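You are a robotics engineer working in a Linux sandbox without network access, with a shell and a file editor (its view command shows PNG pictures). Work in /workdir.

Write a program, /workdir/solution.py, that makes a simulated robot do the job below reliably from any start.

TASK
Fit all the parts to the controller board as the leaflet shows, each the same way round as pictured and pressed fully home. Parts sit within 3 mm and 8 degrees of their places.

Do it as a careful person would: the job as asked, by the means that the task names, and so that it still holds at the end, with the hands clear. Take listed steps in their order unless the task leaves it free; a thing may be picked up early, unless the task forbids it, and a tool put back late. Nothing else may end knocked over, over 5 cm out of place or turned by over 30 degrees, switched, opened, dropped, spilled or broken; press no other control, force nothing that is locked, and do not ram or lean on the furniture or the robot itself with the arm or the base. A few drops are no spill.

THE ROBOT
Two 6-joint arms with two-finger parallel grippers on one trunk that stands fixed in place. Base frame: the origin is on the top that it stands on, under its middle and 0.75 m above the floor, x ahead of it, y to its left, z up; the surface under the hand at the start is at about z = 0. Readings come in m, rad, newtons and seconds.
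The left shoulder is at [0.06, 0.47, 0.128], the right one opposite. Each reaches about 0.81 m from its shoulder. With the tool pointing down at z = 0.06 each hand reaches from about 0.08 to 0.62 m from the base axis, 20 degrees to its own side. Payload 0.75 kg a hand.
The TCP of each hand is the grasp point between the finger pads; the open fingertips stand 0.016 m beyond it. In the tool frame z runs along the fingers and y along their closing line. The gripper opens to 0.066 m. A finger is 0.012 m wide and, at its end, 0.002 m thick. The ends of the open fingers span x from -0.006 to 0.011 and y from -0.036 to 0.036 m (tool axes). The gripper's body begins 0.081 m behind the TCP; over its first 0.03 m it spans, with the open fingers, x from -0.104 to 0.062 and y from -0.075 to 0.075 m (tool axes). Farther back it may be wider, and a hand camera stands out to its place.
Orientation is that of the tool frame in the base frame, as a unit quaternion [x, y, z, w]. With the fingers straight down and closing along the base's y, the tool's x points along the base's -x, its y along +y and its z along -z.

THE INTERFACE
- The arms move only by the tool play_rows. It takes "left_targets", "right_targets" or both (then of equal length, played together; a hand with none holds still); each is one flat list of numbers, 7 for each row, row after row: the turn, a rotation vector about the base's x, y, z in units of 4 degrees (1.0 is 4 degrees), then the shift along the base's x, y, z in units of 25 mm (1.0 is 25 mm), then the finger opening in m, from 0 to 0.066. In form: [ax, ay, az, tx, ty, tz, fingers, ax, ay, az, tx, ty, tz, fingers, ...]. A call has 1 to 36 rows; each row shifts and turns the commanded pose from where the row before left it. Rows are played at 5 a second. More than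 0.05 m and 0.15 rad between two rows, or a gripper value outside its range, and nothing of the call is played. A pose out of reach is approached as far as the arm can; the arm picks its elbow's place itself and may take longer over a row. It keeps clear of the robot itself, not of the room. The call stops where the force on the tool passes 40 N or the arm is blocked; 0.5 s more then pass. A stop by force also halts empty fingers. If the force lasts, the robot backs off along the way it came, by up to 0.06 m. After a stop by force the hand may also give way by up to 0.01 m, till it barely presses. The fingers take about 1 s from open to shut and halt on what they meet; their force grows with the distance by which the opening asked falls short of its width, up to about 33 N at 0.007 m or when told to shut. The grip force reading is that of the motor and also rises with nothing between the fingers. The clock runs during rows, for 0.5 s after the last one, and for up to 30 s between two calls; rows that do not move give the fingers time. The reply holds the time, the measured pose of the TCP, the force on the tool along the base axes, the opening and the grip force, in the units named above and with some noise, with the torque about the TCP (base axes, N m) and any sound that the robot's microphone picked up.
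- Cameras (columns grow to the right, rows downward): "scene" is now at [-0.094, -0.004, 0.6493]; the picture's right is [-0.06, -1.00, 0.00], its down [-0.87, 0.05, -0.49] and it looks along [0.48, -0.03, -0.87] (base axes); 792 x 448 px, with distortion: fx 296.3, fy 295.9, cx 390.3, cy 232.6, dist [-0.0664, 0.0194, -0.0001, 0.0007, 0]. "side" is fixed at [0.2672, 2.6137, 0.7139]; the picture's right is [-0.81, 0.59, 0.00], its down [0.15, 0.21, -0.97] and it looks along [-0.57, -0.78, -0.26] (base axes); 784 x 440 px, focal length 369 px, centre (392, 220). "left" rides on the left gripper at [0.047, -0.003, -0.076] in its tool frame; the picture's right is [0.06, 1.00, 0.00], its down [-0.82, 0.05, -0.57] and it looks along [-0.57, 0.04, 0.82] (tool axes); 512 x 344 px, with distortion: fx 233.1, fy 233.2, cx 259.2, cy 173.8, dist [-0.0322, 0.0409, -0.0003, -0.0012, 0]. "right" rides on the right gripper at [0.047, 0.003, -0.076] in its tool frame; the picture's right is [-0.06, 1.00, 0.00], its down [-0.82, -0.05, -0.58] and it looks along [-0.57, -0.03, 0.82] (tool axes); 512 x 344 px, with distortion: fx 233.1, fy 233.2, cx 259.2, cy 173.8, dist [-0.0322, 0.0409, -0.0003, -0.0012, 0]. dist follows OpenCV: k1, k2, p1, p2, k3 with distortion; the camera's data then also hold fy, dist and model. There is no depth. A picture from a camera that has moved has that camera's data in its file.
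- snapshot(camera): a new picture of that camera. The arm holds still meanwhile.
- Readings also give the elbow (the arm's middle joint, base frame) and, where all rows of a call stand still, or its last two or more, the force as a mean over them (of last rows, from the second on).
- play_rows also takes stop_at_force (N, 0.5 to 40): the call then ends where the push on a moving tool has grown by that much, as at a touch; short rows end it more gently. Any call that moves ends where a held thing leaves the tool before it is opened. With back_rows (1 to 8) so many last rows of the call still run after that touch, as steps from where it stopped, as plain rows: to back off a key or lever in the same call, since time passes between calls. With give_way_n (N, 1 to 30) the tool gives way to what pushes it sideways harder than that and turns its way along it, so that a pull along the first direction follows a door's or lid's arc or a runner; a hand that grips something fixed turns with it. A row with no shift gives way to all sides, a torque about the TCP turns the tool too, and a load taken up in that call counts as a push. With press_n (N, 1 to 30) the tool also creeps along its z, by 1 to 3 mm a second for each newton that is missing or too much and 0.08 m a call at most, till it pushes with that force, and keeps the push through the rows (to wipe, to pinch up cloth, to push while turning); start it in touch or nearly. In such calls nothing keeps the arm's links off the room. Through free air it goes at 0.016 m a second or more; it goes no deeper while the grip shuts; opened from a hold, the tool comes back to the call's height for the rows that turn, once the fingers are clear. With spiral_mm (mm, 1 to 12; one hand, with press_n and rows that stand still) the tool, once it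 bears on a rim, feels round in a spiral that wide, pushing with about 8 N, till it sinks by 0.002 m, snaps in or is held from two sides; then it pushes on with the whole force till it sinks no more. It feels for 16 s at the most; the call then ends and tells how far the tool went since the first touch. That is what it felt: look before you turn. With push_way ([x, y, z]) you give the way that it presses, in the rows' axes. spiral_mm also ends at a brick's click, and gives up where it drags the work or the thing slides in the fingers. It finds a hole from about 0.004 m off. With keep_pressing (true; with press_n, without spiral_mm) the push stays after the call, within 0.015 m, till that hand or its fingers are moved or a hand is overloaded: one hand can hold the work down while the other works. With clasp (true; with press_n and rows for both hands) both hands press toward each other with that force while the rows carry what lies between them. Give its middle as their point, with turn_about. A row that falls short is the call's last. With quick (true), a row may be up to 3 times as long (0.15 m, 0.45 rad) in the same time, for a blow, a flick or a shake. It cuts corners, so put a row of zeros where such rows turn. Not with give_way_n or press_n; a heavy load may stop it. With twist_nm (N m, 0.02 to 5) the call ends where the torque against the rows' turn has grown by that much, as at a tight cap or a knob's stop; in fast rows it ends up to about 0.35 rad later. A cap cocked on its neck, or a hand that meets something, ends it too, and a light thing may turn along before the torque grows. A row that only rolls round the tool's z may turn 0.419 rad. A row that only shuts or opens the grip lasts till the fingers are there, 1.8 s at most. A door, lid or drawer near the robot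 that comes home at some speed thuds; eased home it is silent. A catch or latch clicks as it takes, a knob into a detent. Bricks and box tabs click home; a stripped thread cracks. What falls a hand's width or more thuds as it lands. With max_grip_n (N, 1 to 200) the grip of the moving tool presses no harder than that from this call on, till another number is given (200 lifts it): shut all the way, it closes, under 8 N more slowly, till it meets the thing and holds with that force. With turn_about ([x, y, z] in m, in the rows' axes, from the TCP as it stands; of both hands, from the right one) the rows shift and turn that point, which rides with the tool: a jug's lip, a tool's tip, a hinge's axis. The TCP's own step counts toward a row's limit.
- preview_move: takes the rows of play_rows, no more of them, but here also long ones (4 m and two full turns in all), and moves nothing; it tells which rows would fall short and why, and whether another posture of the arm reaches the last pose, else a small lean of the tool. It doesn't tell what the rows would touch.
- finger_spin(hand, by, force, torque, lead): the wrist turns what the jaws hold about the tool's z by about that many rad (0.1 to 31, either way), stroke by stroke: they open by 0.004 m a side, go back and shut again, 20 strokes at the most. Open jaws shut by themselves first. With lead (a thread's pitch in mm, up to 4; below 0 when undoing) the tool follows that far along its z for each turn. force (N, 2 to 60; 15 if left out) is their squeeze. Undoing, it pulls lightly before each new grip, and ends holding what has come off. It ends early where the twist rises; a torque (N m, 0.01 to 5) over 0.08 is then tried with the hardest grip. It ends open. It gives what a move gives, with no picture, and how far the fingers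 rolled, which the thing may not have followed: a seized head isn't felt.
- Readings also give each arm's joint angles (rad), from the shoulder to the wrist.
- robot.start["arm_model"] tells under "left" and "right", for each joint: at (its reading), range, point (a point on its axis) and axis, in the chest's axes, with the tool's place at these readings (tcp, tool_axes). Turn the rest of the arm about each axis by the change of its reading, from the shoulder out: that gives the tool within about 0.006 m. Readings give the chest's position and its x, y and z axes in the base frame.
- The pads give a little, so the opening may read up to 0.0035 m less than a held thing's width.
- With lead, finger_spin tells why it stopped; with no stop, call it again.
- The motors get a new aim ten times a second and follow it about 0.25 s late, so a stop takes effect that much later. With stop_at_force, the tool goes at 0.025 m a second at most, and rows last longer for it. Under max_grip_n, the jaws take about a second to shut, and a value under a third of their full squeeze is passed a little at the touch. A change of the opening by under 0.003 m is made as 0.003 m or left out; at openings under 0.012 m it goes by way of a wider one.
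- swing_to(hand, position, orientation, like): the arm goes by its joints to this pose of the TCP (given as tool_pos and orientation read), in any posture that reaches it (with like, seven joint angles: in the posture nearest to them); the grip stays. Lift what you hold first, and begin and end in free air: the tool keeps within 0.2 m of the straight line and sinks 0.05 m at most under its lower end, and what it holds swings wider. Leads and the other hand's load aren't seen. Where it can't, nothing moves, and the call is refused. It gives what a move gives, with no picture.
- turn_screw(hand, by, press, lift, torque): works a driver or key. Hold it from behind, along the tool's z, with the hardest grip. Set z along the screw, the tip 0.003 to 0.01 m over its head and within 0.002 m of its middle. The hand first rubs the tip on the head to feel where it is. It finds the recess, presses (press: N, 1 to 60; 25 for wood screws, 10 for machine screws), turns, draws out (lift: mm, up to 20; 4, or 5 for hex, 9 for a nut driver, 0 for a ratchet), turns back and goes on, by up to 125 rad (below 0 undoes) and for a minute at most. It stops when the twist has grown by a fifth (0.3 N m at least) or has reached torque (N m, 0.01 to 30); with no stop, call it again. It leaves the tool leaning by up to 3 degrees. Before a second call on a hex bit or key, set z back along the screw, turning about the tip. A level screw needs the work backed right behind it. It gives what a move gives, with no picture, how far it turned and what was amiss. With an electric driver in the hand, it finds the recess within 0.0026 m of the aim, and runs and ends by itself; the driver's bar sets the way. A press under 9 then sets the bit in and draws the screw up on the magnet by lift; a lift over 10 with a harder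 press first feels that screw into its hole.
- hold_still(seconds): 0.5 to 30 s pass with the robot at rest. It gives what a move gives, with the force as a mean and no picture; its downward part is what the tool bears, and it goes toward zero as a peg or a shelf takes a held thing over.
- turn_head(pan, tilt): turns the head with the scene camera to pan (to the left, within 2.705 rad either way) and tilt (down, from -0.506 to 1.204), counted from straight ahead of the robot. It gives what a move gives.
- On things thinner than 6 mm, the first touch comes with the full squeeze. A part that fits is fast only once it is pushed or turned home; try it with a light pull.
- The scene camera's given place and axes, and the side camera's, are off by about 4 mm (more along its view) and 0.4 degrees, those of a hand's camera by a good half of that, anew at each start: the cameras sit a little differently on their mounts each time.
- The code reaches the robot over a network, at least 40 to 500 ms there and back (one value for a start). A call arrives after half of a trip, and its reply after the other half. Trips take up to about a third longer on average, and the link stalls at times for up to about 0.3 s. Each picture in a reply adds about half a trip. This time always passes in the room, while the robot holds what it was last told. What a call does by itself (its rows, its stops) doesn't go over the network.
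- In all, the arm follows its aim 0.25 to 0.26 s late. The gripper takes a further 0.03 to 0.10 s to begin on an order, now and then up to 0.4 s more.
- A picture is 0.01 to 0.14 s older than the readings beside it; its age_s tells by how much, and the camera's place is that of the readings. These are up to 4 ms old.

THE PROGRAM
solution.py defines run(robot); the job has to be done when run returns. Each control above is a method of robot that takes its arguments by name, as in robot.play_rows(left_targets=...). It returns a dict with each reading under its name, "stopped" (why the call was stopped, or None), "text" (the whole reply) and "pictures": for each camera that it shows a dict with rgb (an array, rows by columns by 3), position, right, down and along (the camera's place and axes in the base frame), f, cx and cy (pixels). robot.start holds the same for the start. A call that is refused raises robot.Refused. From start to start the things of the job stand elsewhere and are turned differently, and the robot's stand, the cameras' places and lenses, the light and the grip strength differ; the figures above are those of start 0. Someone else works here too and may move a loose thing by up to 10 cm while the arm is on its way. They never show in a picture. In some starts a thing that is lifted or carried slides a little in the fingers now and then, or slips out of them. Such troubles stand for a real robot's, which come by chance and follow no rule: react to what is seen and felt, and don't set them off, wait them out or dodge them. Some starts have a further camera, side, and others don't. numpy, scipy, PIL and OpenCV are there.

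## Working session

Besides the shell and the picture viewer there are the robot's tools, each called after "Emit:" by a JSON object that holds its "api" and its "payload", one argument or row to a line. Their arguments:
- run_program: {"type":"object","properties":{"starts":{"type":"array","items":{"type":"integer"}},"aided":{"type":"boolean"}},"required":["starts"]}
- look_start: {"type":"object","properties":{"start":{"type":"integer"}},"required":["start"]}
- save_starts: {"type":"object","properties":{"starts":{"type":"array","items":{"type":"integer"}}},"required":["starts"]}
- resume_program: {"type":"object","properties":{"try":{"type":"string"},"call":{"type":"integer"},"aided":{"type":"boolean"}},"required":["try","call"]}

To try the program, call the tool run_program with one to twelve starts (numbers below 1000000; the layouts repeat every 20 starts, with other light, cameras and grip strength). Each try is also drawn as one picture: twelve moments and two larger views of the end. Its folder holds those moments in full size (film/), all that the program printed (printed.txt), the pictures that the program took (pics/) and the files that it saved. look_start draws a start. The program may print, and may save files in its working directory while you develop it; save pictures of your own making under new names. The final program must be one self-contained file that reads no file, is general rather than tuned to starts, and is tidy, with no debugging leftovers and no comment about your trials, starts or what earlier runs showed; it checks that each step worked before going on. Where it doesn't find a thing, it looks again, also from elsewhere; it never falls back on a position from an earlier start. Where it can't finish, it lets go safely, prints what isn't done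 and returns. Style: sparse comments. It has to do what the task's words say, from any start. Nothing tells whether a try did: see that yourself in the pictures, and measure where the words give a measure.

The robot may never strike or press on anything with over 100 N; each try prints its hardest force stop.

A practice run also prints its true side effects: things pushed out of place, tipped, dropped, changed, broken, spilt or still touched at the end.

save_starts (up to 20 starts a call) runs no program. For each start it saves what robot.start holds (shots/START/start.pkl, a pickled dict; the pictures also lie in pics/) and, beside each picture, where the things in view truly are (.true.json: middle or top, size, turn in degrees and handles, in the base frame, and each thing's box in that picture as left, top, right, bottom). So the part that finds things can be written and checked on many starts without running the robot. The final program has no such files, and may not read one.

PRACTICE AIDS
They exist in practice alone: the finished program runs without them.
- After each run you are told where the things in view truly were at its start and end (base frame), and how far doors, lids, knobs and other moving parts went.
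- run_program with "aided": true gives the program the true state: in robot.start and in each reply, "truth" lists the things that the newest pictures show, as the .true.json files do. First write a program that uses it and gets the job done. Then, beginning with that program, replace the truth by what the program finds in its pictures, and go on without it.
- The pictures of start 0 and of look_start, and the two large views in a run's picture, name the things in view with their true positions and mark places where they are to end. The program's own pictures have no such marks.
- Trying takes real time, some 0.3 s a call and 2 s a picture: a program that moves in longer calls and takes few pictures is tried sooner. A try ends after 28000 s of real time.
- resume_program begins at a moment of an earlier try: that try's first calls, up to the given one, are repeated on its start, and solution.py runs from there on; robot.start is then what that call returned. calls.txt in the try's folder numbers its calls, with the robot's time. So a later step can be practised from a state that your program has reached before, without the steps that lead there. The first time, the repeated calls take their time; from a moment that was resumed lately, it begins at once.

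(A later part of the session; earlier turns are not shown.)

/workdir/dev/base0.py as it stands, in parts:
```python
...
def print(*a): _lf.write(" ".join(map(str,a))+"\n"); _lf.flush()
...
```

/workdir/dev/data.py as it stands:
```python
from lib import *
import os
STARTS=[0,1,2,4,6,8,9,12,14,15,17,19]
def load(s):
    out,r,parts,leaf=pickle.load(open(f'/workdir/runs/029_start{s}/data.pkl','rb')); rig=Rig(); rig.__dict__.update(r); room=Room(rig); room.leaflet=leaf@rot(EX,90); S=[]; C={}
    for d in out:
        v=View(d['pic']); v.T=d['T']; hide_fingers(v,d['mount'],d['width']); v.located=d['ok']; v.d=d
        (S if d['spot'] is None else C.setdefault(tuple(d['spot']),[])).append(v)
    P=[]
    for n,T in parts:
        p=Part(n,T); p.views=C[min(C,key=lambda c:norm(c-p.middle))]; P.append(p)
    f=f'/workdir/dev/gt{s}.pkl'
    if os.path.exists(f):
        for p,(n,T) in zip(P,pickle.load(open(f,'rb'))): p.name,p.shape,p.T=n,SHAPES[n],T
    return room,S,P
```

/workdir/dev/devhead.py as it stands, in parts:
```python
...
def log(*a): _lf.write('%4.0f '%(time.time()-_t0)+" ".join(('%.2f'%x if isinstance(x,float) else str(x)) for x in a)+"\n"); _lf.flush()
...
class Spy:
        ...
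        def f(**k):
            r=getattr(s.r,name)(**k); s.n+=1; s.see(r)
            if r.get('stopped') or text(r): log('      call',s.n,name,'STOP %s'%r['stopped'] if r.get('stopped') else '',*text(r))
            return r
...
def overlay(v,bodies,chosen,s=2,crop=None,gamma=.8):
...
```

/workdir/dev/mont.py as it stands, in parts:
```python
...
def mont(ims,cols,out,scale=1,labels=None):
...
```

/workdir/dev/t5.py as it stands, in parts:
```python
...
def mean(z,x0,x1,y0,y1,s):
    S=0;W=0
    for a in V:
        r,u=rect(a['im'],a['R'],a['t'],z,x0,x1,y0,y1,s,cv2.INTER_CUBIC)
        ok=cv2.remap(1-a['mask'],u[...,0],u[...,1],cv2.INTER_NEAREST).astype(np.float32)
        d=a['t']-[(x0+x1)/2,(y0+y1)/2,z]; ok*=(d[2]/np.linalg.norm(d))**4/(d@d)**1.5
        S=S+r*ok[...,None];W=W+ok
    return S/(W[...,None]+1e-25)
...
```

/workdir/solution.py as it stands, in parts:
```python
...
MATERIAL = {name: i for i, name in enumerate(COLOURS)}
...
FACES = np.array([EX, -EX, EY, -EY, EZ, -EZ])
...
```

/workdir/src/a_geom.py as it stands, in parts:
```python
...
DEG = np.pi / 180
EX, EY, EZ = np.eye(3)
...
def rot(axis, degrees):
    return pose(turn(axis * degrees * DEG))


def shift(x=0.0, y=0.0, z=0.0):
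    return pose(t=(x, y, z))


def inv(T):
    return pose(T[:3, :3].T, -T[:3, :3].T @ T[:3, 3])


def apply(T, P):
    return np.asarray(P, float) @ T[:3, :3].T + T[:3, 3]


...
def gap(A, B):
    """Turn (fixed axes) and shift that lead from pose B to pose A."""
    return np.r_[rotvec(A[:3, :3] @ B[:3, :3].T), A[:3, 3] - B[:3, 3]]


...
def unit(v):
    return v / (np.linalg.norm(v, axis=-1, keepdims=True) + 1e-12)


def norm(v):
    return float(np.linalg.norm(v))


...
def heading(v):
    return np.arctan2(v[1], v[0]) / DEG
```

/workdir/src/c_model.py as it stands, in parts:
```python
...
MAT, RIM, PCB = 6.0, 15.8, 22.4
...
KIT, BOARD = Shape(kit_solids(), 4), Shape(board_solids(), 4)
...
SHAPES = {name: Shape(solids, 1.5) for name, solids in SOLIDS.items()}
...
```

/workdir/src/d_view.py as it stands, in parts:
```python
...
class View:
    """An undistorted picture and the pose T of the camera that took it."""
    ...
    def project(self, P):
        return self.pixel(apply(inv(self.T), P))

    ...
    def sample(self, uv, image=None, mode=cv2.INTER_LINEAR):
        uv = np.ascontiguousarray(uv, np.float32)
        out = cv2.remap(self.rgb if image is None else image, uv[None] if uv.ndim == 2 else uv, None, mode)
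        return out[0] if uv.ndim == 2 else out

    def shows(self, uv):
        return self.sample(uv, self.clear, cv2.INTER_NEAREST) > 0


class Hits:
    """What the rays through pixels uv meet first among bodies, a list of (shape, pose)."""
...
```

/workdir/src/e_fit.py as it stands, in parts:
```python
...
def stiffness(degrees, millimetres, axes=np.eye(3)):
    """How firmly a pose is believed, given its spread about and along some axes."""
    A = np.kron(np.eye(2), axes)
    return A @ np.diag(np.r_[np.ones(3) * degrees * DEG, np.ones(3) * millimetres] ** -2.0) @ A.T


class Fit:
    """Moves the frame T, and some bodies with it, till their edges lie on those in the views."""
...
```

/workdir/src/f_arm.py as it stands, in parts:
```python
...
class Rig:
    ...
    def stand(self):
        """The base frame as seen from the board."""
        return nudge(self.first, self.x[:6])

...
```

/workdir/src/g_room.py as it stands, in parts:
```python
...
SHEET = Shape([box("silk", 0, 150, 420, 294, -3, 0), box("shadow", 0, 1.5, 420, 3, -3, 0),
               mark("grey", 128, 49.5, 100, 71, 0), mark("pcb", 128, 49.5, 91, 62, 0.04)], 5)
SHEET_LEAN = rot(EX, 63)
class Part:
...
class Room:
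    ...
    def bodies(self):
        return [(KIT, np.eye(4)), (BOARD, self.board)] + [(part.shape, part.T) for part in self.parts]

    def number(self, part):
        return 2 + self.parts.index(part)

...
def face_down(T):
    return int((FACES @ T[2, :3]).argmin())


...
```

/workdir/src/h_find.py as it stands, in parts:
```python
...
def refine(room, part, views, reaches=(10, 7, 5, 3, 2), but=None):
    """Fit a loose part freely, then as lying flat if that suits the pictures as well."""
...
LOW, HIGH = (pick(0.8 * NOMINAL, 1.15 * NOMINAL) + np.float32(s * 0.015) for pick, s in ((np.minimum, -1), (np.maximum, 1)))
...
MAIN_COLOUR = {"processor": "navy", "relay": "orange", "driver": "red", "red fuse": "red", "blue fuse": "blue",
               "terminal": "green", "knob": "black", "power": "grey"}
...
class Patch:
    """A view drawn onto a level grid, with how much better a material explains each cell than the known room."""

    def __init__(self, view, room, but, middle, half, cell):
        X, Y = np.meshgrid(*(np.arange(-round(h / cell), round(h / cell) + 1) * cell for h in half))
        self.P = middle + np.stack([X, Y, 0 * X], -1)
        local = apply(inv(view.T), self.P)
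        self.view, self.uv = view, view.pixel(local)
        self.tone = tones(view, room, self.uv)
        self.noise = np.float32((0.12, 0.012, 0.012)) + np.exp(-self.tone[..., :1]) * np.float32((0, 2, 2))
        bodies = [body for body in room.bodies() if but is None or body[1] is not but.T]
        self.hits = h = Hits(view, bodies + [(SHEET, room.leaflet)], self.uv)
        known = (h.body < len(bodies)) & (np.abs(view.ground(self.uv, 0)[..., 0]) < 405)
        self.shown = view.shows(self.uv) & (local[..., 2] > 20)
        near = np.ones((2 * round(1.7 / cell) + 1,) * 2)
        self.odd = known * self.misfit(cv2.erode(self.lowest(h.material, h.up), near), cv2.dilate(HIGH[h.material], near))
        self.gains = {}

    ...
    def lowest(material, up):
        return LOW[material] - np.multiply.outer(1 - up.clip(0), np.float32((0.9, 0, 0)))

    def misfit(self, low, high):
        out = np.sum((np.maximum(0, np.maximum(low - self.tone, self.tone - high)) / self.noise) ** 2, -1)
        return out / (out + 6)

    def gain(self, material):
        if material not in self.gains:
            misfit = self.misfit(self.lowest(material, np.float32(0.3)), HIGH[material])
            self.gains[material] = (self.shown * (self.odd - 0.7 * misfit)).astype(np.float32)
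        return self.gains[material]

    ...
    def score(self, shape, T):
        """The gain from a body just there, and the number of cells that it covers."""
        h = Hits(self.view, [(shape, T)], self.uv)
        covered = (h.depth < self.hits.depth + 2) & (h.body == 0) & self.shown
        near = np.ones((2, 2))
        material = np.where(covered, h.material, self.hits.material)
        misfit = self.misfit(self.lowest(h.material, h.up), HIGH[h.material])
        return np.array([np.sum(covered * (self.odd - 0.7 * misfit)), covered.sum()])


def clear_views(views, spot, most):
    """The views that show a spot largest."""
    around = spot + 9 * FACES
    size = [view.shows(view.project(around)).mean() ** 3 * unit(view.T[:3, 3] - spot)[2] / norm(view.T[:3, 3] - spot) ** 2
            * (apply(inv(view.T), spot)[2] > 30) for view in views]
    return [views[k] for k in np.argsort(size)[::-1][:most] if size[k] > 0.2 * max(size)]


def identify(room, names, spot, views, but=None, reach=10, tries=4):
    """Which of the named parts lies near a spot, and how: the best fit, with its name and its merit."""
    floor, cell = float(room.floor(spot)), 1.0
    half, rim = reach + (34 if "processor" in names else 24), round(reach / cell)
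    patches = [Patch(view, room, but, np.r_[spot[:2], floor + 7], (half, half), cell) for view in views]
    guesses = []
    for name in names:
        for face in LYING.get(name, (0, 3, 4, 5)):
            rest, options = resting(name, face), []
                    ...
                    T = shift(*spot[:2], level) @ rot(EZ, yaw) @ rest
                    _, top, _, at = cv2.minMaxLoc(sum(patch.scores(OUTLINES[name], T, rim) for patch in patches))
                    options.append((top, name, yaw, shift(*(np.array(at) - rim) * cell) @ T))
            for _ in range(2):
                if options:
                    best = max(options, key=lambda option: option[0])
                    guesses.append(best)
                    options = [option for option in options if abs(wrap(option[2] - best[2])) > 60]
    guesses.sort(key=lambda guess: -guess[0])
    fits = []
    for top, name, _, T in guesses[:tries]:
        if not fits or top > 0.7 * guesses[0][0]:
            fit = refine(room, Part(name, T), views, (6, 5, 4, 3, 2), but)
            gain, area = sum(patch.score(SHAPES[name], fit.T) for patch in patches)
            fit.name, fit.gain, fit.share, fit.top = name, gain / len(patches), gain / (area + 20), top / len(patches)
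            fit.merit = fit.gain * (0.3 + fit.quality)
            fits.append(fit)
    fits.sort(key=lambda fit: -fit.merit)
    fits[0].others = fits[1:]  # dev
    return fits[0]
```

```bash
cd /workdir/dev && export OMP_NUM_THREADS=1 && cat > t30.py <<'E'
from data import *
ims=[]
for s,name in[(2,'driver'),(6,'driver'),(17,'driver'),(19,'red fuse')]:
    room,S,P=load(s); room.parts=P
    for p in P:
        if p.name==name:
            print(s,p.middle,face_down(p.T),np.arccos(p.T[2,2])/DEG,[(v.located,v.d['quality']) for v in p.views])
            for v in p.views: ims.append(overlay(v,room.bodies(),[room.number(p)],2.2,(p.middle,100),gamma=.8))
mont(ims,7,'/workdir/v/a.png')
E
python3 t30.py
```

```text
2 [-140.    102.53   13.35] 3 95.15646544626166 [(True, np.float64(0.5281697864699294)), (True, np.float64(0.4691929409880115))]
2 [-325.4   -48.03    6.76] 3 95.52947690863547 [(True, np.float64(0.5384718661842308)), (True, np.float64(0.6167889121502882))]
2 [-20.99 129.31  11.71] 4 179.282083190149 [(True, np.float64(0.555100155707632)), (True, np.float64(0.589797795200257))]
6 [-186.98  -22.01   13.5 ] 3 95.14345604426943 [(True, np.float64(0.5129042122015066)), (True, np.float64(0.5023378425769388))]
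6 [-310.75   72.29    6.99] 3 95.62007403449837 [(False, np.float64(0.4425931644369452)), (True, np.float64(0.5202958897742209))]
6 [-299.62  -41.56   11.22] 3 75.99416664591658 [(True, np.float64(0.4775820388473701)), (True, np.float64(0.5400668742519504))]
17 [-285.65  -22.34   13.53] 3 96.0075986747021 [(True, np.float64(0.5284852018461105)), (True, np.float64(0.5774295150064924))]
17 [-315.71   33.7    11.44] 3 120.98985656030834 [(True, np.float64(0.5595921255071721)), (np.False_, np.float64(0.30806209801856504))]
17 [-348.84   75.48   10.98] 4 179.56731057426103 [(np.False_, np.float64(0.0)), (True, np.float64(0.5528659546157488))]
19 [-330.57  -28.64    2.3 ] 3 84.0041049811756 [(False, np.float64(0.39645637124714933)), (True, np.float64(0.5723827996967836))]
```

View /workdir/v/a.png

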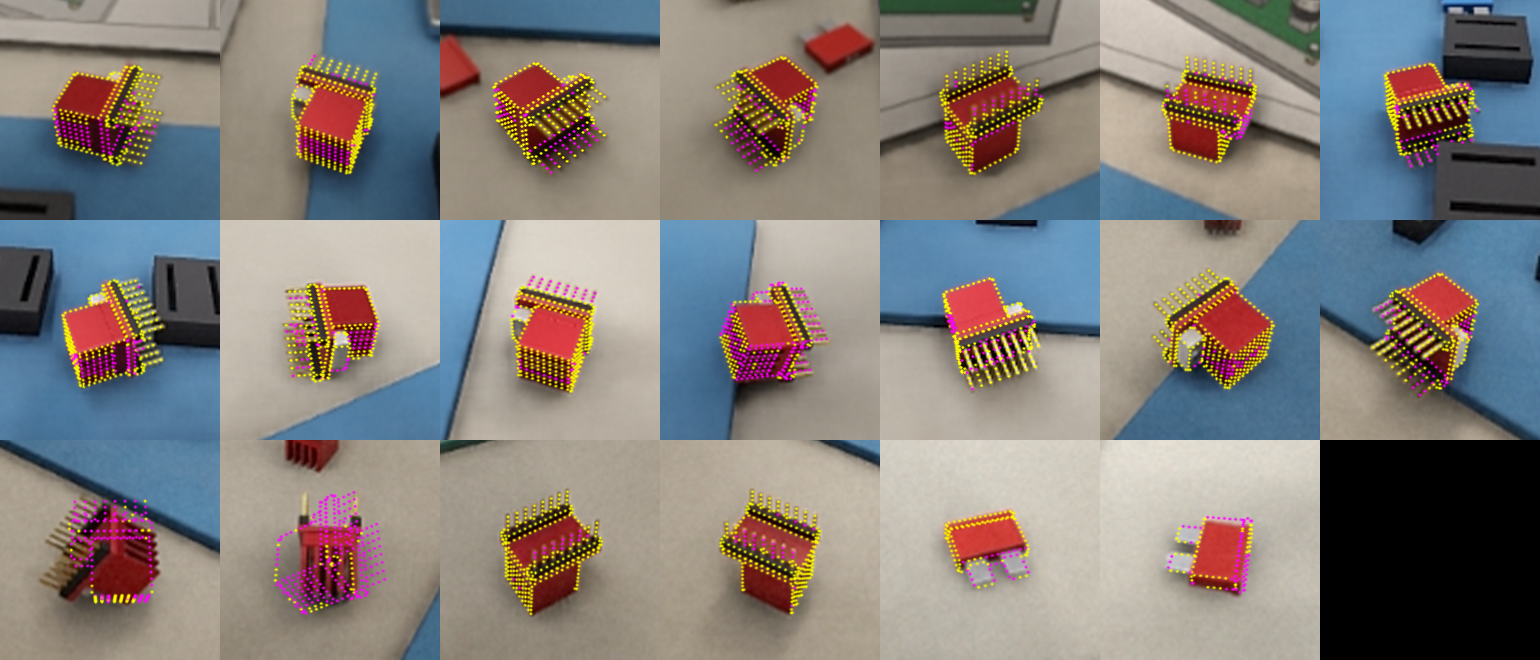

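```bash
cd /workdir/dev && export OMP_NUM_THREADS=1 && cat t19.py && cat > t30.py <<'E'
from data import *
ims=[]
for s in(0,2,9):
    room,S,P=load(s)
    pic=json.load(open(f'/workdir/runs/029_start{s}/pics/000_scene.json')); pic['rgb']=cv2.imread(f'/workdir/runs/029_start{s}/pics/000_scene.png')[...,::-1]
    sc=View(pic); sc.T=room.rig.stand@sc.T
    a,b=np.meshgrid(np.arange(-250,250,1.),np.arange(320,-30,-1.)); W=apply(room.leaflet,np.stack([a,b,0*a],-1))
    im=sc.sample(sc.project(W)); ims.append(im[...,::-1].astype(np.uint8))
    acc=0;n=0
    for v in S:
        uv=v.project(W); w=v.shows(uv)*(apply(inv(v.T),W)[...,2]>20); acc=acc+v.sample(uv)*w[...,None]; n=n+w
    ims.append((acc/(n[...,None]+1e-6))[...,::-1].astype(np.uint8)); print(s,room.leaflet[:3,3],heading(room.leaflet[:3,0]))
mont(ims[::2]+ims[1::2],3,'/workdir/v/a.png')
E
python3 t30.py
```

```text
from lib import *
import builtins
log=print
class FakeHand(Hand):
    def __init__(s,rig,side): s.rig,s.side=rig,side; s.drift=np.zeros(6); s.seen_at=np.zeros(6)
NAME={'processor module':'processor','driver module':'driver','plug-in relay':'relay','blade fuse':'red fuse','terminal plug':'terminal','power plug':'power','speed knob':'knob'}
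def truth_room(s):
    seen={}
    for f in glob.glob(f'/workdir/shots/{s}/pics/*.true.json'):
        t=json.load(open(f)); t=t if isinstance(t,list) else t['things']
        for x in t: seen[(x['name'],tuple(x['centre']))]=x
    kit=[x for x in seen.values() if x['name']=='controller kit board'][0]; k=np.array(kit['centre'])*1000
    rig=Rig(); rig.x[3]=k[1]; rig.x[4]=5.9; room=Room(rig)
    for x in seen.values():
        c=np.array([-(x['centre'][1]*1000-k[1]),x['centre'][0]*1000-k[0]+.9,x['centre'][2]*1000])
        if x['name'] in NAME:
            n=NAME[x['name']]; R=rot(EZ,x['yaw']+90)@(rot(EY,x['tilt']) if n=='power' else rot(EX,x['tilt']))
            room.parts.append(Part(n,shift(*c)@R@shift(*-SHAPES[n].centre)))
        if 'leaflet' in x['name']: room.leaflet=shift(c[0],c[1])@rot(EZ,x['yaw']+90)@shift(0,-96)@SHEET_LEAN
    return rig,room
if __name__=='__main__':
  for s in map(int,sys.argv[1:]):
    rig,room=truth_room(s); H=[FakeHand(rig,x) for x in('left','right')]; out=[]
    for place in PLACES:
        c=[p for p in room.parts if p.name.split()[-1]==place[0].split()[-1] and not p.place]
        if not c: continue
        p=c[0]; txt='%s(%d,%d,f%d)'%(place[0],*p.middle[:2],face_down(p.T)); t0=time.time()
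        for i in range(5):
            pl=Plan(room,H,p,place)
            if pl.cost==np.inf: txt+=' NONE'; break
            T=pl.grasp.at(p.T,room); txt+=' [%.1f %s%s%+d lean%d'%(pl.cost,pl.hand.side[0],'xy'[pl.grasp.axis],pl.grasp.slant,-np.arcsin(T[2,0])/DEG)
            p.T=pl.goal; txt+=']' if pl.final else ' >%d,f%d]'%(p.middle[0],face_down(p.T))
            if pl.final: break
        p.place=place; p.T=seat(place); print(s,txt,'%.1fs'%(time.time()-t0))
0 [ 67.98 160.08   0.  ] -9.0
2 [ -7.68 135.91   0.  ] -1.0
9 [-64.3  179.13   0.  ] 4.0
```

View /workdir/v/a.png

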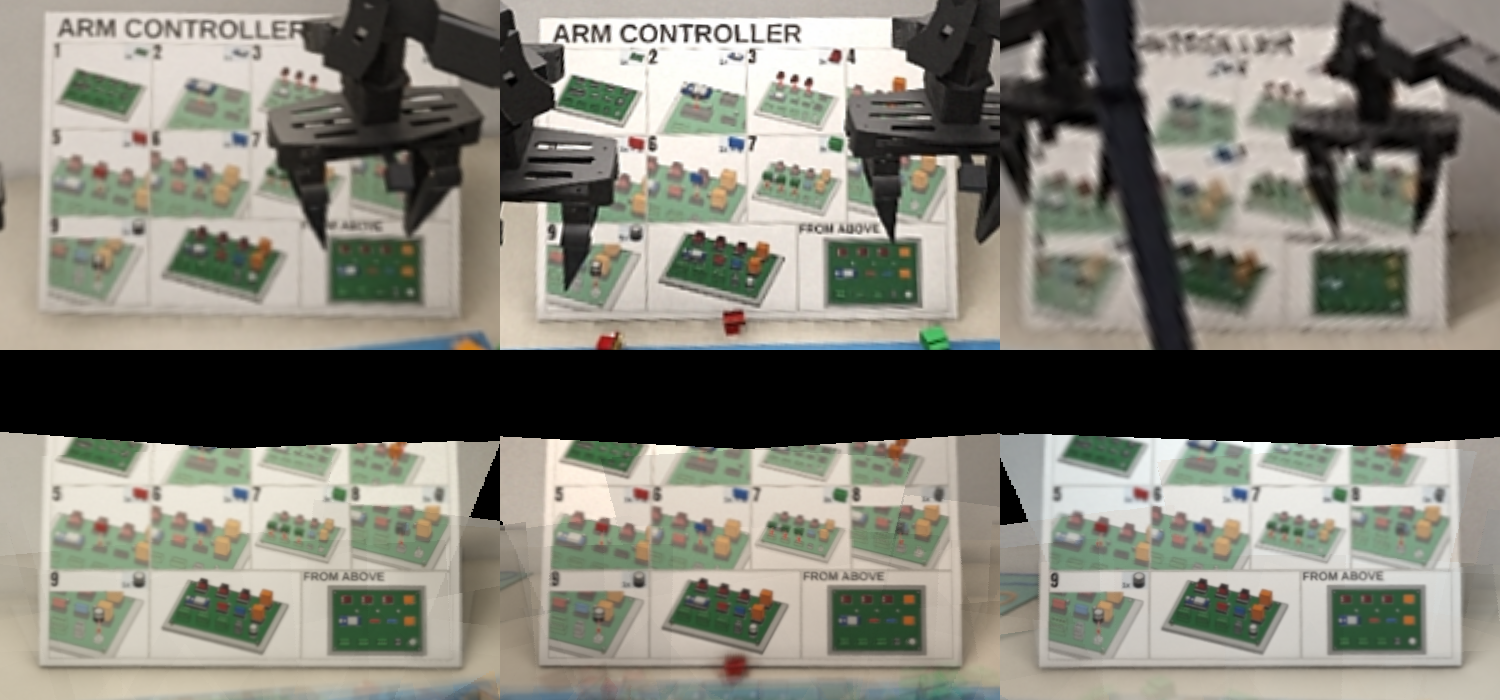

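```bash
cd /workdir && export OMP_NUM_THREADS=1 && python3 - <<'E'
s=open('src/h_find.py').read()
s=s.replace('''        near = np.ones((2, 2))
        material = np.where(covered, h.material, self.hits.material)
''','')
s=s.replace('''    def __init__(self, view, room, but, middle, half, cell):''','''    def __init__(self, view, room, but, middle, half, cell, unknown=0.6):''')
s=s.replace('''        self.odd = known * self.misfit(cv2.erode(self.lowest(h.material, h.up), near), cv2.dilate(HIGH[h.material], near))
''','''        low, high = cv2.erode(self.lowest(h.material, h.up), near), cv2.dilate(HIGH[h.material], near)
        self.odd = np.where(known, self.misfit(low, high), np.float32(unknown))
''')
s+='''

def candidates(room, views, colour, most):
    """Spots where the views have something of a colour that the known room doesn't explain."""
    cell, found = 3.0, []
    total, seen = 0, 0.3
    for view in views:
        key = [part.T.tobytes() for part in room.parts]
        if getattr(view, "known", None) != key:
            view.known, view.patch = key, Patch(view, room, None, np.array([0, -10, 13.0]), (402, 190), cell, 0)
        patch = view.patch
        sight = view.T[:3, 3] - patch.P
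        weight = patch.shown * (200 * unit(sight)[..., 2] / np.linalg.norm(sight, axis=-1)) ** 3
        total, seen = total + weight * patch.gain(MATERIAL[colour]).clip(0), seen + weight
    votes = cv2.GaussianBlur(total / seen, (0, 0), 4 / cell)
    while len(found) < most and votes.max() > 0.08:
        found.append((patch.P.reshape(-1, 3)[votes.argmax()], votes.max()))
        votes[np.linalg.norm(patch.P - found[-1][0], axis=-1) < 17] = 0
    return found


def find_leaflet(room, views):
    """The leaflet's pose, by its dark pictures of the board and the blank paper round them."""
    dark = [(a, b) for a in (90, 115, 141, 166) for b in (25, 50, 74)]
    dark += [(-72, 58), (-55, 73), (-45, 48), (-20, 40), (-20, 66), (10, 33), (0, 55), (-170, 228), (-135, 225)]
    blank = [(a, b) for a in (58, 195) for b in (15, 45, 75)]
    blank += [(100, 5), (155, 5), (100, 97), (155, 97), (-88, 22), (-50, 15), (-88, 88), (20, 90), (-150, 262)]
    sign = np.r_[np.ones(len(dark)), -np.ones(len(blank))]
    spots = np.c_[dark + blank, 0 * sign]
    feet = np.mgrid[-220:221:8, 100:251:7, 0:1].reshape(3, -1).T
    turns = [rot(EZ, yaw) @ SHEET_LEAN for yaw in range(-21, 22, 3)]
    P = np.array([feet[:, None] + apply(T, spots) for T in turns]).reshape(-1, len(spots), 3)
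    total, seen = 0, 0.5
    for view in views:
        r, g, b = np.log(view.rgb + 10).transpose(2, 0, 1)
        green = cv2.GaussianBlur((4 * (g - np.maximum(r, b))).clip(0, 1), (0, 0), 2.5)
        uv = view.project(P).astype(np.float32)
        shown = view.shows(uv)
        total, seen = total + shown * view.sample(uv, green), seen + shown
    k = ((total / seen) @ sign).argmax()
    T = shift(*feet[k % len(feet)]) @ turns[k // len(feet)]
    bodies = room.bodies() + [(SHEET, T)]
    fit = Fit(clear_views(views, apply(T, (128, 50, 0)), 5), bodies, [len(bodies) - 1], T,
              stiffness(np.array([0.1, 0.1, 3]), np.array([8, 8, 0.2])), (9, 7, 5, 3, 2), most=250)
    return fit
'''
open('src/h_find.py','w').write(s)
E
cd dev && cat > t31.py <<'E'
from data import *
for s in map(int,sys.argv[1:]):
    room,S,P=load(s); S=[v for v in S if v.located]; t0=time.time(); f=find_leaflet(room,S)
    print(s,len(S),'leaflet',gap(f.T,room.leaflet)*[57,57,57,1,1,1],'q %.2f sup %.0f %.1fs'%(f.quality,f.support,time.time()-t0)); room.leaflet=f.T; t0=time.time()
    for c in dict.fromkeys(MAIN_COLOUR.values()):
        T=[p for p in P if MAIN_COLOUR[p.name]==c]; C=candidates(room,S,c,len(T)+2)
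        def near(x):
            p=min(P,key=lambda p:norm((p.middle-x)[:2])); d=norm((p.middle-x)[:2]); return '%s%d'%('' if p in T else p.name[:3],d) if d<20 else '(%d,%d)'%tuple(x[:2])
        print('   ',c,len(T),' '.join('%.2f:%s'%(v,near(x)) for x,v in C),end=' |')
    print(' %.1fs'%(time.time()-t0))
E
(timeout 500 python3 t31.py 0 1 2 4 6 8 > /tmp/a.txt 2>&1 & timeout 500 python3 t31.py 9 12 14 15 17 19 > /tmp/b.txt 2>&1; wait); cat /tmp/a.txt /tmp/b.txt
```

```text
0 19 leaflet [-0.07 -0.06 -0.15 -1.38  0.44  0.38] q 0.60 sup 341 1.6s
    navy 1 0.59:13 0.54:4 0.31:(-303,-61) |    orange 2 0.76:1 0.55:2 0.29:dri2 0.28:17 |    red 4 0.67:5 0.54:0 0.53:1 0.52:4 0.28:rel3 0.27:rel7 |    blue 1 0.36:3 0.33:pro9 0.30:pro8 |    green 3 0.86:1 0.83:2 0.82:1 0.27:rel3 0.26:dri2 |    black 1 0.36:2 0.31:dri5 0.31:pow2 |    grey 1 0.77:2 0.53:rel11 0.42:(9,-7) | 1.8s
1 19 leaflet [-0.07  0.   -0.68 -1.41  1.    0.31] q 0.54 sup 231 1.2s
    navy 1 0.36:13 0.32:15 0.31:blu4 |    orange 2 0.79:3 0.74:5 0.38:dri3 0.29:dri3 |    red 4 0.66:5 0.62:6 0.62:5 0.56:1 0.26:rel1 0.26:rel4 |    blue 1 0.59:4 0.26:dri3 0.26:dri2 |    green 3 0.81:1 0.80:1 0.79:0 0.27:dri1 0.26:dri2 |    black 1 0.35:dri13 0.32:dri7 0.32:3 |    grey 1 0.59:pro4 0.53:rel9 0.41:rel11 | 2.2s
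2 19 leaflet [-0.15 -0.16 -0.1  -2.23  0.29  0.27] q 0.60 sup 161 1.5s
    navy 1 0.43:12 0.26:rel0 0.26:ter1 |    orange 2 0.76:7 0.71:6 0.32:10 0.31:10 |    red 4 0.65:5 0.63:4 0.56:5 0.35:7 0.27:rel3 0.27:rel3 |    blue 1 0.61:3 0.26:ter4 0.26:rel0 |    green 3 0.85:1 0.81:1 0.79:2 0.26:rel0 0.26:rel3 |    black 1 0.42:1 0.30:pow1 0.28:rel9 |    grey 1 0.74:1 0.61:kno1 0.47:rel9 | 2.3s
4 19 leaflet [-0.01  0.05  0.53 -0.09  1.17  0.27] q 0.60 sup 337 1.3s
    navy 1 0.27:rel4 0.26:dri2 0.26:13 |    orange 2 0.56:8 0.32:9 0.31:5 0.30:dri1 |    red 4 0.62:3 0.62:5 0.55:5 0.50:1 0.28:rel4 0.24:rel5 |    blue 1 0.27:rel4 0.26:dri2 0.25:ter0 |    green 3 0.83:2 0.80:2 0.77:1 0.27:rel4 0.27:dri2 |    black 1 0.33:pow2 0.32:dri5 0.32:dri7 |    grey 1 0.75:4 0.51:rel11 0.49:(12,-7) | 2.2s
6 19 leaflet [-0.1  -0.1   0.13 -0.53  1.39  0.36] q 0.58 sup 259 1.4s
    navy 1 0.34:15 0.32:14 0.26:rel4 |    orange 2 0.75:6 0.71:7 0.35:11 0.34:dri3 |    red 4 0.66:5 0.63:4 0.60:7 0.47:1 0.27:rel6 0.26:rel2 |    blue 1 0.47:3 0.26:rel4 0.26:dri3 |    green 3 0.82:2 0.81:0 0.81:3 0.26:dri2 0.26:rel4 |    black 1 0.43:0 0.32:dri3 0.30:rel10 |    grey 1 0.72:1 0.51:kno2 0.44:(-21,17) | 2.3s
8 19 leaflet [-0.18 -0.15 -0.37 -1.68  0.4   0.38] q 0.62 sup 246 0.9s
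    navy 1 0.40:15 0.36:18 0.27:rel5 |    orange 2 0.60:8 0.58:1 0.33:10 0.28:dri2 |    red 4 0.70:1 0.64:1 0.62:7 0.54:5 0.28:rel5 0.26:rel2 |    blue 1 0.49:5 0.27:rel5 0.26:red1 |    green 3 0.85:0 0.83:0 0.79:1 0.27:rel5 0.26:red1 |    black 1 0.42:2 0.33:rel8 0.31:dri7 |    grey 1 0.69:2 0.54:kno1 0.49:rel9 | 2.0s
9 20 leaflet [ 0.04  0.06  0.16 -1.51  0.54  0.83] q 0.67 sup 552 1.7s
    navy 1 0.37:12 0.34:10 0.29:blu8 |    orange 2 0.74:6 0.73:6 0.37:dri4 0.36:dri4 |    red 4 0.71:4 0.71:4 0.68:6 0.56:2 0.27:rel9 0.27:rel5 |    blue 1 0.58:6 0.26:dri1 0.26:dri2 |    green 3 0.82:0 0.82:0 0.78:1 0.27:dri1 0.27:dri1 |    black 1 0.44:0 0.35:dri7 0.33:dri7 |    grey 1 0.73:2 0.59:kno0 0.58:pro3 | 1.9s
12 19 leaflet [-0.06  0.18 -0.29 -1.73  0.27  0.76] q 0.57 sup 444 1.0s
    navy 1 0.49:14 0.48:15 0.26:dri3 |    orange 2 0.77:3 0.70:9 0.40:8 0.36:dri4 |    red 4 0.66:6 0.66:5 0.54:3 0.54:5 0.27:rel11 0.27:rel4 |    blue 1 0.33:4 0.26:pro14 0.26:pro12 |    green 3 0.85:0 0.82:2 0.82:1 0.27:dri3 0.26:rel4 |    black 1 0.40:10 0.31:dri8 0.31:dri6 |    grey 1 0.75:4 0.62:pro4 0.50:rel10 | 2.5s
14 20 leaflet [-0.11  0.03  0.2  -0.05  1.17  0.34] q 0.58 sup 289 2.3s
    navy 1 0.68:6 0.65:11 0.35:blu5 |    orange 2 0.71:7 0.68:4 0.34:dri3 0.30:10 |    red 4 0.74:1 0.73:4 0.71:5 0.58:7 0.28:rel4 0.27:rel7 |    blue 1 0.56:5 0.33:pro8 0.32:pro9 |    green 3 0.81:2 0.81:1 0.79:1 0.27:rel2 0.27:dri1 |    black 1 0.39:1 0.33:dri7 0.33:rel10 |    grey 1 0.73:4 0.71:kno1 0.49:rel11 | 2.3s
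15 19 leaflet [-0.   -0.01  0.21 -1.84  1.42 -0.09] q 0.67 sup 338 1.7s
    navy 1 0.40:11 0.27:rel3 0.27:9 |    orange 2 0.58:2 0.55:2 0.32:17 0.29:17 |    red 4 0.69:4 0.67:2 0.67:6 0.64:2 0.28:rel6 0.26:rel3 |    blue 1 0.27:rel3 0.27:1 0.25:dri3 |    green 3 0.83:1 0.79:2 0.78:2 0.27:rel3 0.26:dri1 |    black 1 0.70:0 0.29:rel8 0.28:dri5 |    grey 1 0.65:kno0 0.58:pro8 0.48:rel11 | 2.1s
17 20 leaflet [-0.01  0.12  0.32 -0.52  0.62  1.  ] q 0.57 sup 444 1.6s
    navy 1 0.40:12 0.33:17 0.28:6 |    orange 2 0.66:2 0.55:5 0.41:15 0.29:12 |    red 4 0.67:1 0.65:4 0.62:2 0.59:3 0.26:rel3 0.25:rel7 |    blue 1 0.25:rel5 0.25:red2 0.25:ter2 |    green 3 0.82:1 0.81:1 0.79:0 0.26:rel5 0.26:red2 |    black 1 0.38:4 0.27:red2 0.26:rel5 |    grey 1 0.59:pro5 0.39:kno4 0.33:red3 | 1.8s
19 19 leaflet [-0.06 -0.01 -0.36 -1.2   1.85  0.35] q 0.50 sup 173 1.1s
    navy 1 0.49:12 0.31:19 0.27:dri3 |    orange 2 0.60:1 0.51:4 0.36:16 0.32:dri3 |    red 4 0.66:4 0.58:6 0.57:6 0.56:2 0.26:rel2 0.24:ter2 |    blue 1 0.26:dri3 0.26:dri4 0.26:pro12 |    green 3 0.83:2 0.81:1 0.79:0 0.27:dri0 0.26:dri0 |    black 1 0.64:0 0.32:dri6 0.32:dri8 |    grey 1 0.62:kno0 0.47:(-18,-16) 0.44:(-60,-16) | 2.8s
```

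```bash
cd /workdir && export OMP_NUM_THREADS=1 && python3 - <<'E'
s=open('src/h_find.py').read()
a=s.index('    guesses.sort(key=lambda guess'); b=s.index('def candidates')
s=s[:a]+'''    guesses.sort(key=lambda guess: -guess[0])
    starts = [(name, T) for top, name, _, T in guesses[:4] if top >= min(0.7 * guesses[0][0], guesses[0][0])]

    def rated(name, T):
        fit = refine(room, Part(name, T), views, (6, 5, 4, 3, 2), but)
        gain, area = sum(patch.score(SHAPES[name], fit.T) for patch in patches)
        fit.name, fit.share, fit.merit = name, gain / (area + 20), gain * (0.3 + fit.quality)
        fit.convincing = fit.quality > 0.3 and fit.share > 0.3
        return fit

    best = max((rated(*start) for start in starts), key=lambda fit: fit.merit)
    if best.quality < 0.42 and best.share > 0.12:  # it may lean on something
        for name, T in starts:
            middle = apply(T, SHAPES[name].centre)
            for axis in FACES[:4]:
                fit = rated(name, shift(*middle) @ rot(rot(EZ, heading(T[:3, np.abs(T[2, :3]).argmin()]))[:3, :3] @ axis, 17)
                            @ shift(*-middle) @ T)
                best = fit if fit.merit > 1.05 * best.merit else best
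    return best


def screw_side(room, part, views):
    """Above 0 if a plug's screws show on the side where its model has them, below 0 if on the other."""
    heads = part.shape.mid[part.shape.material == MATERIAL["metal"]]
    ring = np.array([(0.9, 0, 0.9), (-0.9, 0, 0.9), (0.9, 0, -0.9), (-0.9, 0, -0.9)])
    heads = (heads[:, None] + ring).reshape(-1, 3)
    verdict = 0
    for view in views:
        for s in (1, -1):
            on, off = (apply(part.T, (heads - drop * EZ) * (1, s, 1)) for drop in (0, 5.5))
            uv = view.project(np.stack([on, off]))
            facing = -s * part.T[:3, 1] @ unit(view.T[:3, 3] - on[0])
            seen = (view.shows(uv) & (Hits(view, room.bodies(), uv).body == room.number(part))).all(0)
            if facing > 0.25 and seen.mean() > 0.4:
                tone = np.log(view.sample(uv[:, seen]) + 12)
                contrast = np.mean(tone[0] - tone[1], 0)[0]
                print('      ', part.name, s, '%.2f' % facing, np.mean(tone[0] - tone[1], 0))  # dev
                verdict += s * facing * np.clip(contrast - 0.12, -0.08, 0.15)
    return verdict


'''+s[b:]
s=s.replace("but=None, reach=10, tries=4):","but=None, reach=10):")
s=s.replace('''    def gain(self, material):
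        if material not in self.gains:
            misfit = self.misfit(self.lowest(material, np.float32(0.3)), HIGH[material])
            self.gains[material] = (self.shown * (self.odd - 0.7 * misfit)).astype(np.float32)
''','''    def unlike(self, material):
        return self.misfit(self.lowest(material, np.float32(0.3)), HIGH[material])

    def gain(self, material):
        if material not in self.gains:
            self.gains[material] = (self.shown * (self.odd - 0.7 * self.unlike(material))).astype(np.float32)
''')
s=s.replace("weight * patch.gain(MATERIAL[colour]).clip(0), seen + weight","weight * patch.odd * (1 - patch.unlike(MATERIAL[colour])), seen + weight")
s=s.replace("votes.max() > 0.08","votes.max() > 0.03")
open('src/h_find.py','w').write(s)
E
cd dev && cat > t31.py <<'E'
from data import *
for s in map(int,sys.argv[1:]):
    room,S,P=load(s); S=[v for v in S if v.located]; print(s,end=' ')
    for c in ['orange','red','green','navy','blue','black','grey']:
        T=[p for p in P if MAIN_COLOUR[p.name]==c]; C=candidates(room,S,c,len(T)+2)
        def near(x):
            p=min(P,key=lambda p:norm((p.middle-x)[:2])); d=norm((p.middle-x)[:2]); return '%s%d'%('' if p in T else p.name[:3],d) if d<20 else '(%d,%d)'%tuple(x[:2])
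        if c not in('orange','red','green'): print('',c,' '.join('%.2f:%s'%(v,near(x)) for x,v in C),end=' |')
        room.parts+=T
    print()
E
cat > t32.py <<'E'
from data import *
for s in STARTS:
    room,S,P=load(s); room.parts=P
    for p in P:
        if p.name=='power' or (p.name=='terminal' and s<3): print(s,p.name,face_down(p.T),'%.2f'%screw_side(room,p,p.views))
E
(timeout 500 python3 t31.py 0 1 2 4 6 8 > /tmp/a.txt 2>&1 & timeout 500 python3 t31.py 9 12 14 15 17 19 > /tmp/b.txt 2>&1; wait); cat /tmp/a.txt /tmp/b.txt; python3 t32.py
```

```text
0  navy 0.55:13 0.46:4 0.27:(-303,-61) | blue 0.36:3 0.06:(-225,62) 0.06:(-225,8) | black 0.31:2 0.22:(-252,8) 0.18:(-252,62) | grey 0.76:2 0.39:(9,-4) 0.37:(30,-10) |
1  navy 0.33:13 0.25:18 0.17:blu4 | blue 0.56:4 0.07:(-225,62) 0.06:(-225,8) | black 0.31:3 0.20:(-252,62) 0.16:(315,-199) | grey 0.35:(30,-10) 0.35:(-6,-10) 0.33:(12,-7) |
2  navy 0.38:12 0.22:18 0.14:blu1 | blue 0.60:3 0.08:(-225,62) 0.06:(-225,8) | black 0.32:1 0.21:(-252,8) 0.18:(-252,62) | grey 0.74:1 0.34:(12,-7) 0.33:(30,-13) |
4  navy 0.23:13 0.15:13 0.11:(-225,8) | blue 0.13:4 0.06:(-225,8) 0.05:(-225,65) | black 0.28:7 0.19:(-252,8) 0.18:pow6 | grey 0.75:4 0.49:(12,-7) 0.43:(30,-10) |
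6  navy 0.30:17 0.27:17 0.14:17 | blue 0.48:3 0.08:(-225,62) 0.07:ter14 | black 0.39:3 0.24:(-252,8) 0.20:(-252,62) | grey 0.71:1 0.38:(-21,14) 0.36:(12,-10) |
8  navy 0.36:15 0.30:18 0.12:13 | blue 0.50:5 0.07:(-225,62) 0.06:(-225,8) | black 0.38:2 0.21:(-252,8) 0.17:(-252,62) | grey 0.69:2 0.39:(9,-4) 0.36:(-9,-10) |
9  navy 0.32:15 0.26:14 0.14:blu10 | blue 0.54:6 0.07:(-225,62) 0.06:(-225,8) | black 0.32:0 0.18:(-252,62) 0.12:pow6 | grey 0.73:2 0.23:(-81,-22) 0.21:(-54,-16) |
12  navy 0.44:15 0.39:18 0.15:8 | blue 0.33:4 0.08:(-225,62) 0.06:(-225,8) | black 0.40:10 0.23:(-252,8) 0.20:(-252,62) | grey 0.74:4 0.22:(-84,-16) 0.22:(-252,8) |
14  navy 0.66:3 0.57:14 0.42:(-324,-61) | blue 0.51:5 0.07:(-225,62) 0.05:(-225,8) | black 0.27:3 0.23:(-252,8) 0.20:(-252,62) | grey 0.72:4 0.23:(-81,-22) 0.22:(-252,8) |
15  navy 0.37:11 0.18:19 0.12:dri19 | blue 0.26:4 0.07:dri19 0.06:(-225,8) | black 0.70:0 0.25:(-252,8) 0.19:(-252,62) | grey 0.37:(-15,-13) 0.35:(-57,-13) 0.33:(30,-10) |
17  navy 0.35:12 0.25:(-246,44) 0.20:11 | blue 0.11:4 0.06:pro18 0.05:(-225,8) | black 0.39:4 0.24:(-252,8) 0.20:(-252,62) | grey 0.33:5 0.27:(-81,-16) 0.23:(-84,2) |
19  navy 0.45:12 0.26:18 0.11:(-225,62) | blue 0.23:6 0.07:(-225,62) 0.05:dri19 | black 0.64:0 0.22:(-252,8) 0.18:(-252,62) | grey 0.45:(-15,-13) 0.39:(12,-10) 0.38:(-60,-16) |
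       terminal -1 0.72 [0.01 0.   0.  ]
       terminal -1 0.76 [-0.03 -0.03 -0.04]
0 terminal 3 0.12
       terminal -1 0.71 [-0.02 -0.02 -0.02]
       terminal -1 0.74 [-0.01 -0.01 -0.01]
0 terminal 3 0.12
       terminal -1 0.70 [ 0.   -0.    0.01]
       terminal -1 0.75 [-0.01 -0.   -0.01]
0 terminal 3 0.12
       power -1 0.59 [0.36 0.49 0.55]
0 power 0 -0.09
       terminal -1 0.69 [-0.02 -0.02 -0.03]
       terminal -1 0.67 [-0.01 -0.    0.  ]
1 terminal 3 0.11
       terminal -1 0.75 [-0.   -0.01 -0.  ]
       terminal -1 0.71 [0.   0.01 0.02]
1 terminal 3 0.12
       terminal -1 0.70 [ 0.02 -0.01  0.01]
       terminal -1 0.72 [-0.01  0.   -0.  ]
1 terminal 3 0.11
       power -1 0.64 [0.27 0.24 0.19]
1 power 0 -0.09
       terminal -1 0.69 [ 0.01 -0.    0.01]
       terminal -1 0.71 [-0.    0.    0.01]
2 terminal 3 0.11
       terminal -1 0.65 [0.03 0.03 0.04]
       terminal -1 0.70 [-0. -0. -0.]
2 terminal 3 0.11
       terminal -1 0.72 [-0.01 -0.01 -0.  ]
       terminal -1 0.72 [-0.    0.   -0.01]
2 terminal 3 0.12
       power 1 0.66 [-0.   -0.01 -0.02]
2 power 0 -0.05
       power -1 0.66 [0.15 0.27 0.33]
4 power 0 -0.02
       power 1 0.38 [0.01 0.02 0.04]
       power 1 0.47 [0.07 0.06 0.07]
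6 power 0 -0.05
       power 1 0.62 [0.01 0.01 0.01]
8 power 0 -0.05
       power 1 0.62 [0.01 0.   0.03]
9 power 0 -0.05
       power -1 0.62 [-0.03  0.08  0.17]
12 power 0 0.05
       power -1 0.64 [0.05 0.03 0.03]
14 power 0 0.05
       power -1 0.65 [-0.05 -0.04 -0.03]
15 power 0 0.05
       power -1 0.60 [-0.05 -0.02  0.02]
17 power 0 0.05
       power -1 0.55 [0.11 0.09 0.05]
       power -1 0.35 [0.21 0.19 0.15]
19 power 0 -0.03
```

```bash
cd /workdir/dev && export OMP_NUM_THREADS=1 && cat > t30.py <<'E'
from data import *
ims=[]; lab=[]
for s in STARTS:
    room,S,P=load(s); room.parts=P
    for p in P:
        if p.name=='power':
            for v in p.views: ims.append(overlay(v,room.bodies(),[],3,(p.middle,60),gamma=.9)); lab.append(s)
mont(ims,8,'/workdir/v/a.png',1,lab)
room,S,P=load(2); room.parts=P
X,Y=np.meshgrid(np.arange(-300,-130,.25),np.arange(90,-70,-.25)); W=np.stack([X,Y,0*X+RIM],-1); acc=0;n=0
for v in clear_views(S,np.array([-230,20,16.]),4):
    uv=v.project(W); w=v.shows(uv); acc=acc+v.sample(uv)*w[...,None]; n=n+w
im=(acc/(n[...,None]+1e-6))[...,::-1].astype(np.uint8).copy()
for m,h in zip(KIT.mid,KIT.half):
    if h[2]>2 and h[0]<100: cv2.rectangle(im,(int((m[0]-h[0]+300)*4),int((90-m[1]-h[1])*4)),(int((m[0]+h[0]+300)*4),int((90-m[1]+h[1])*4)),(0,255,255))
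cv2.imwrite('/workdir/v/b.png',im)
E
python3 t30.py
```

```text
(no output)
```

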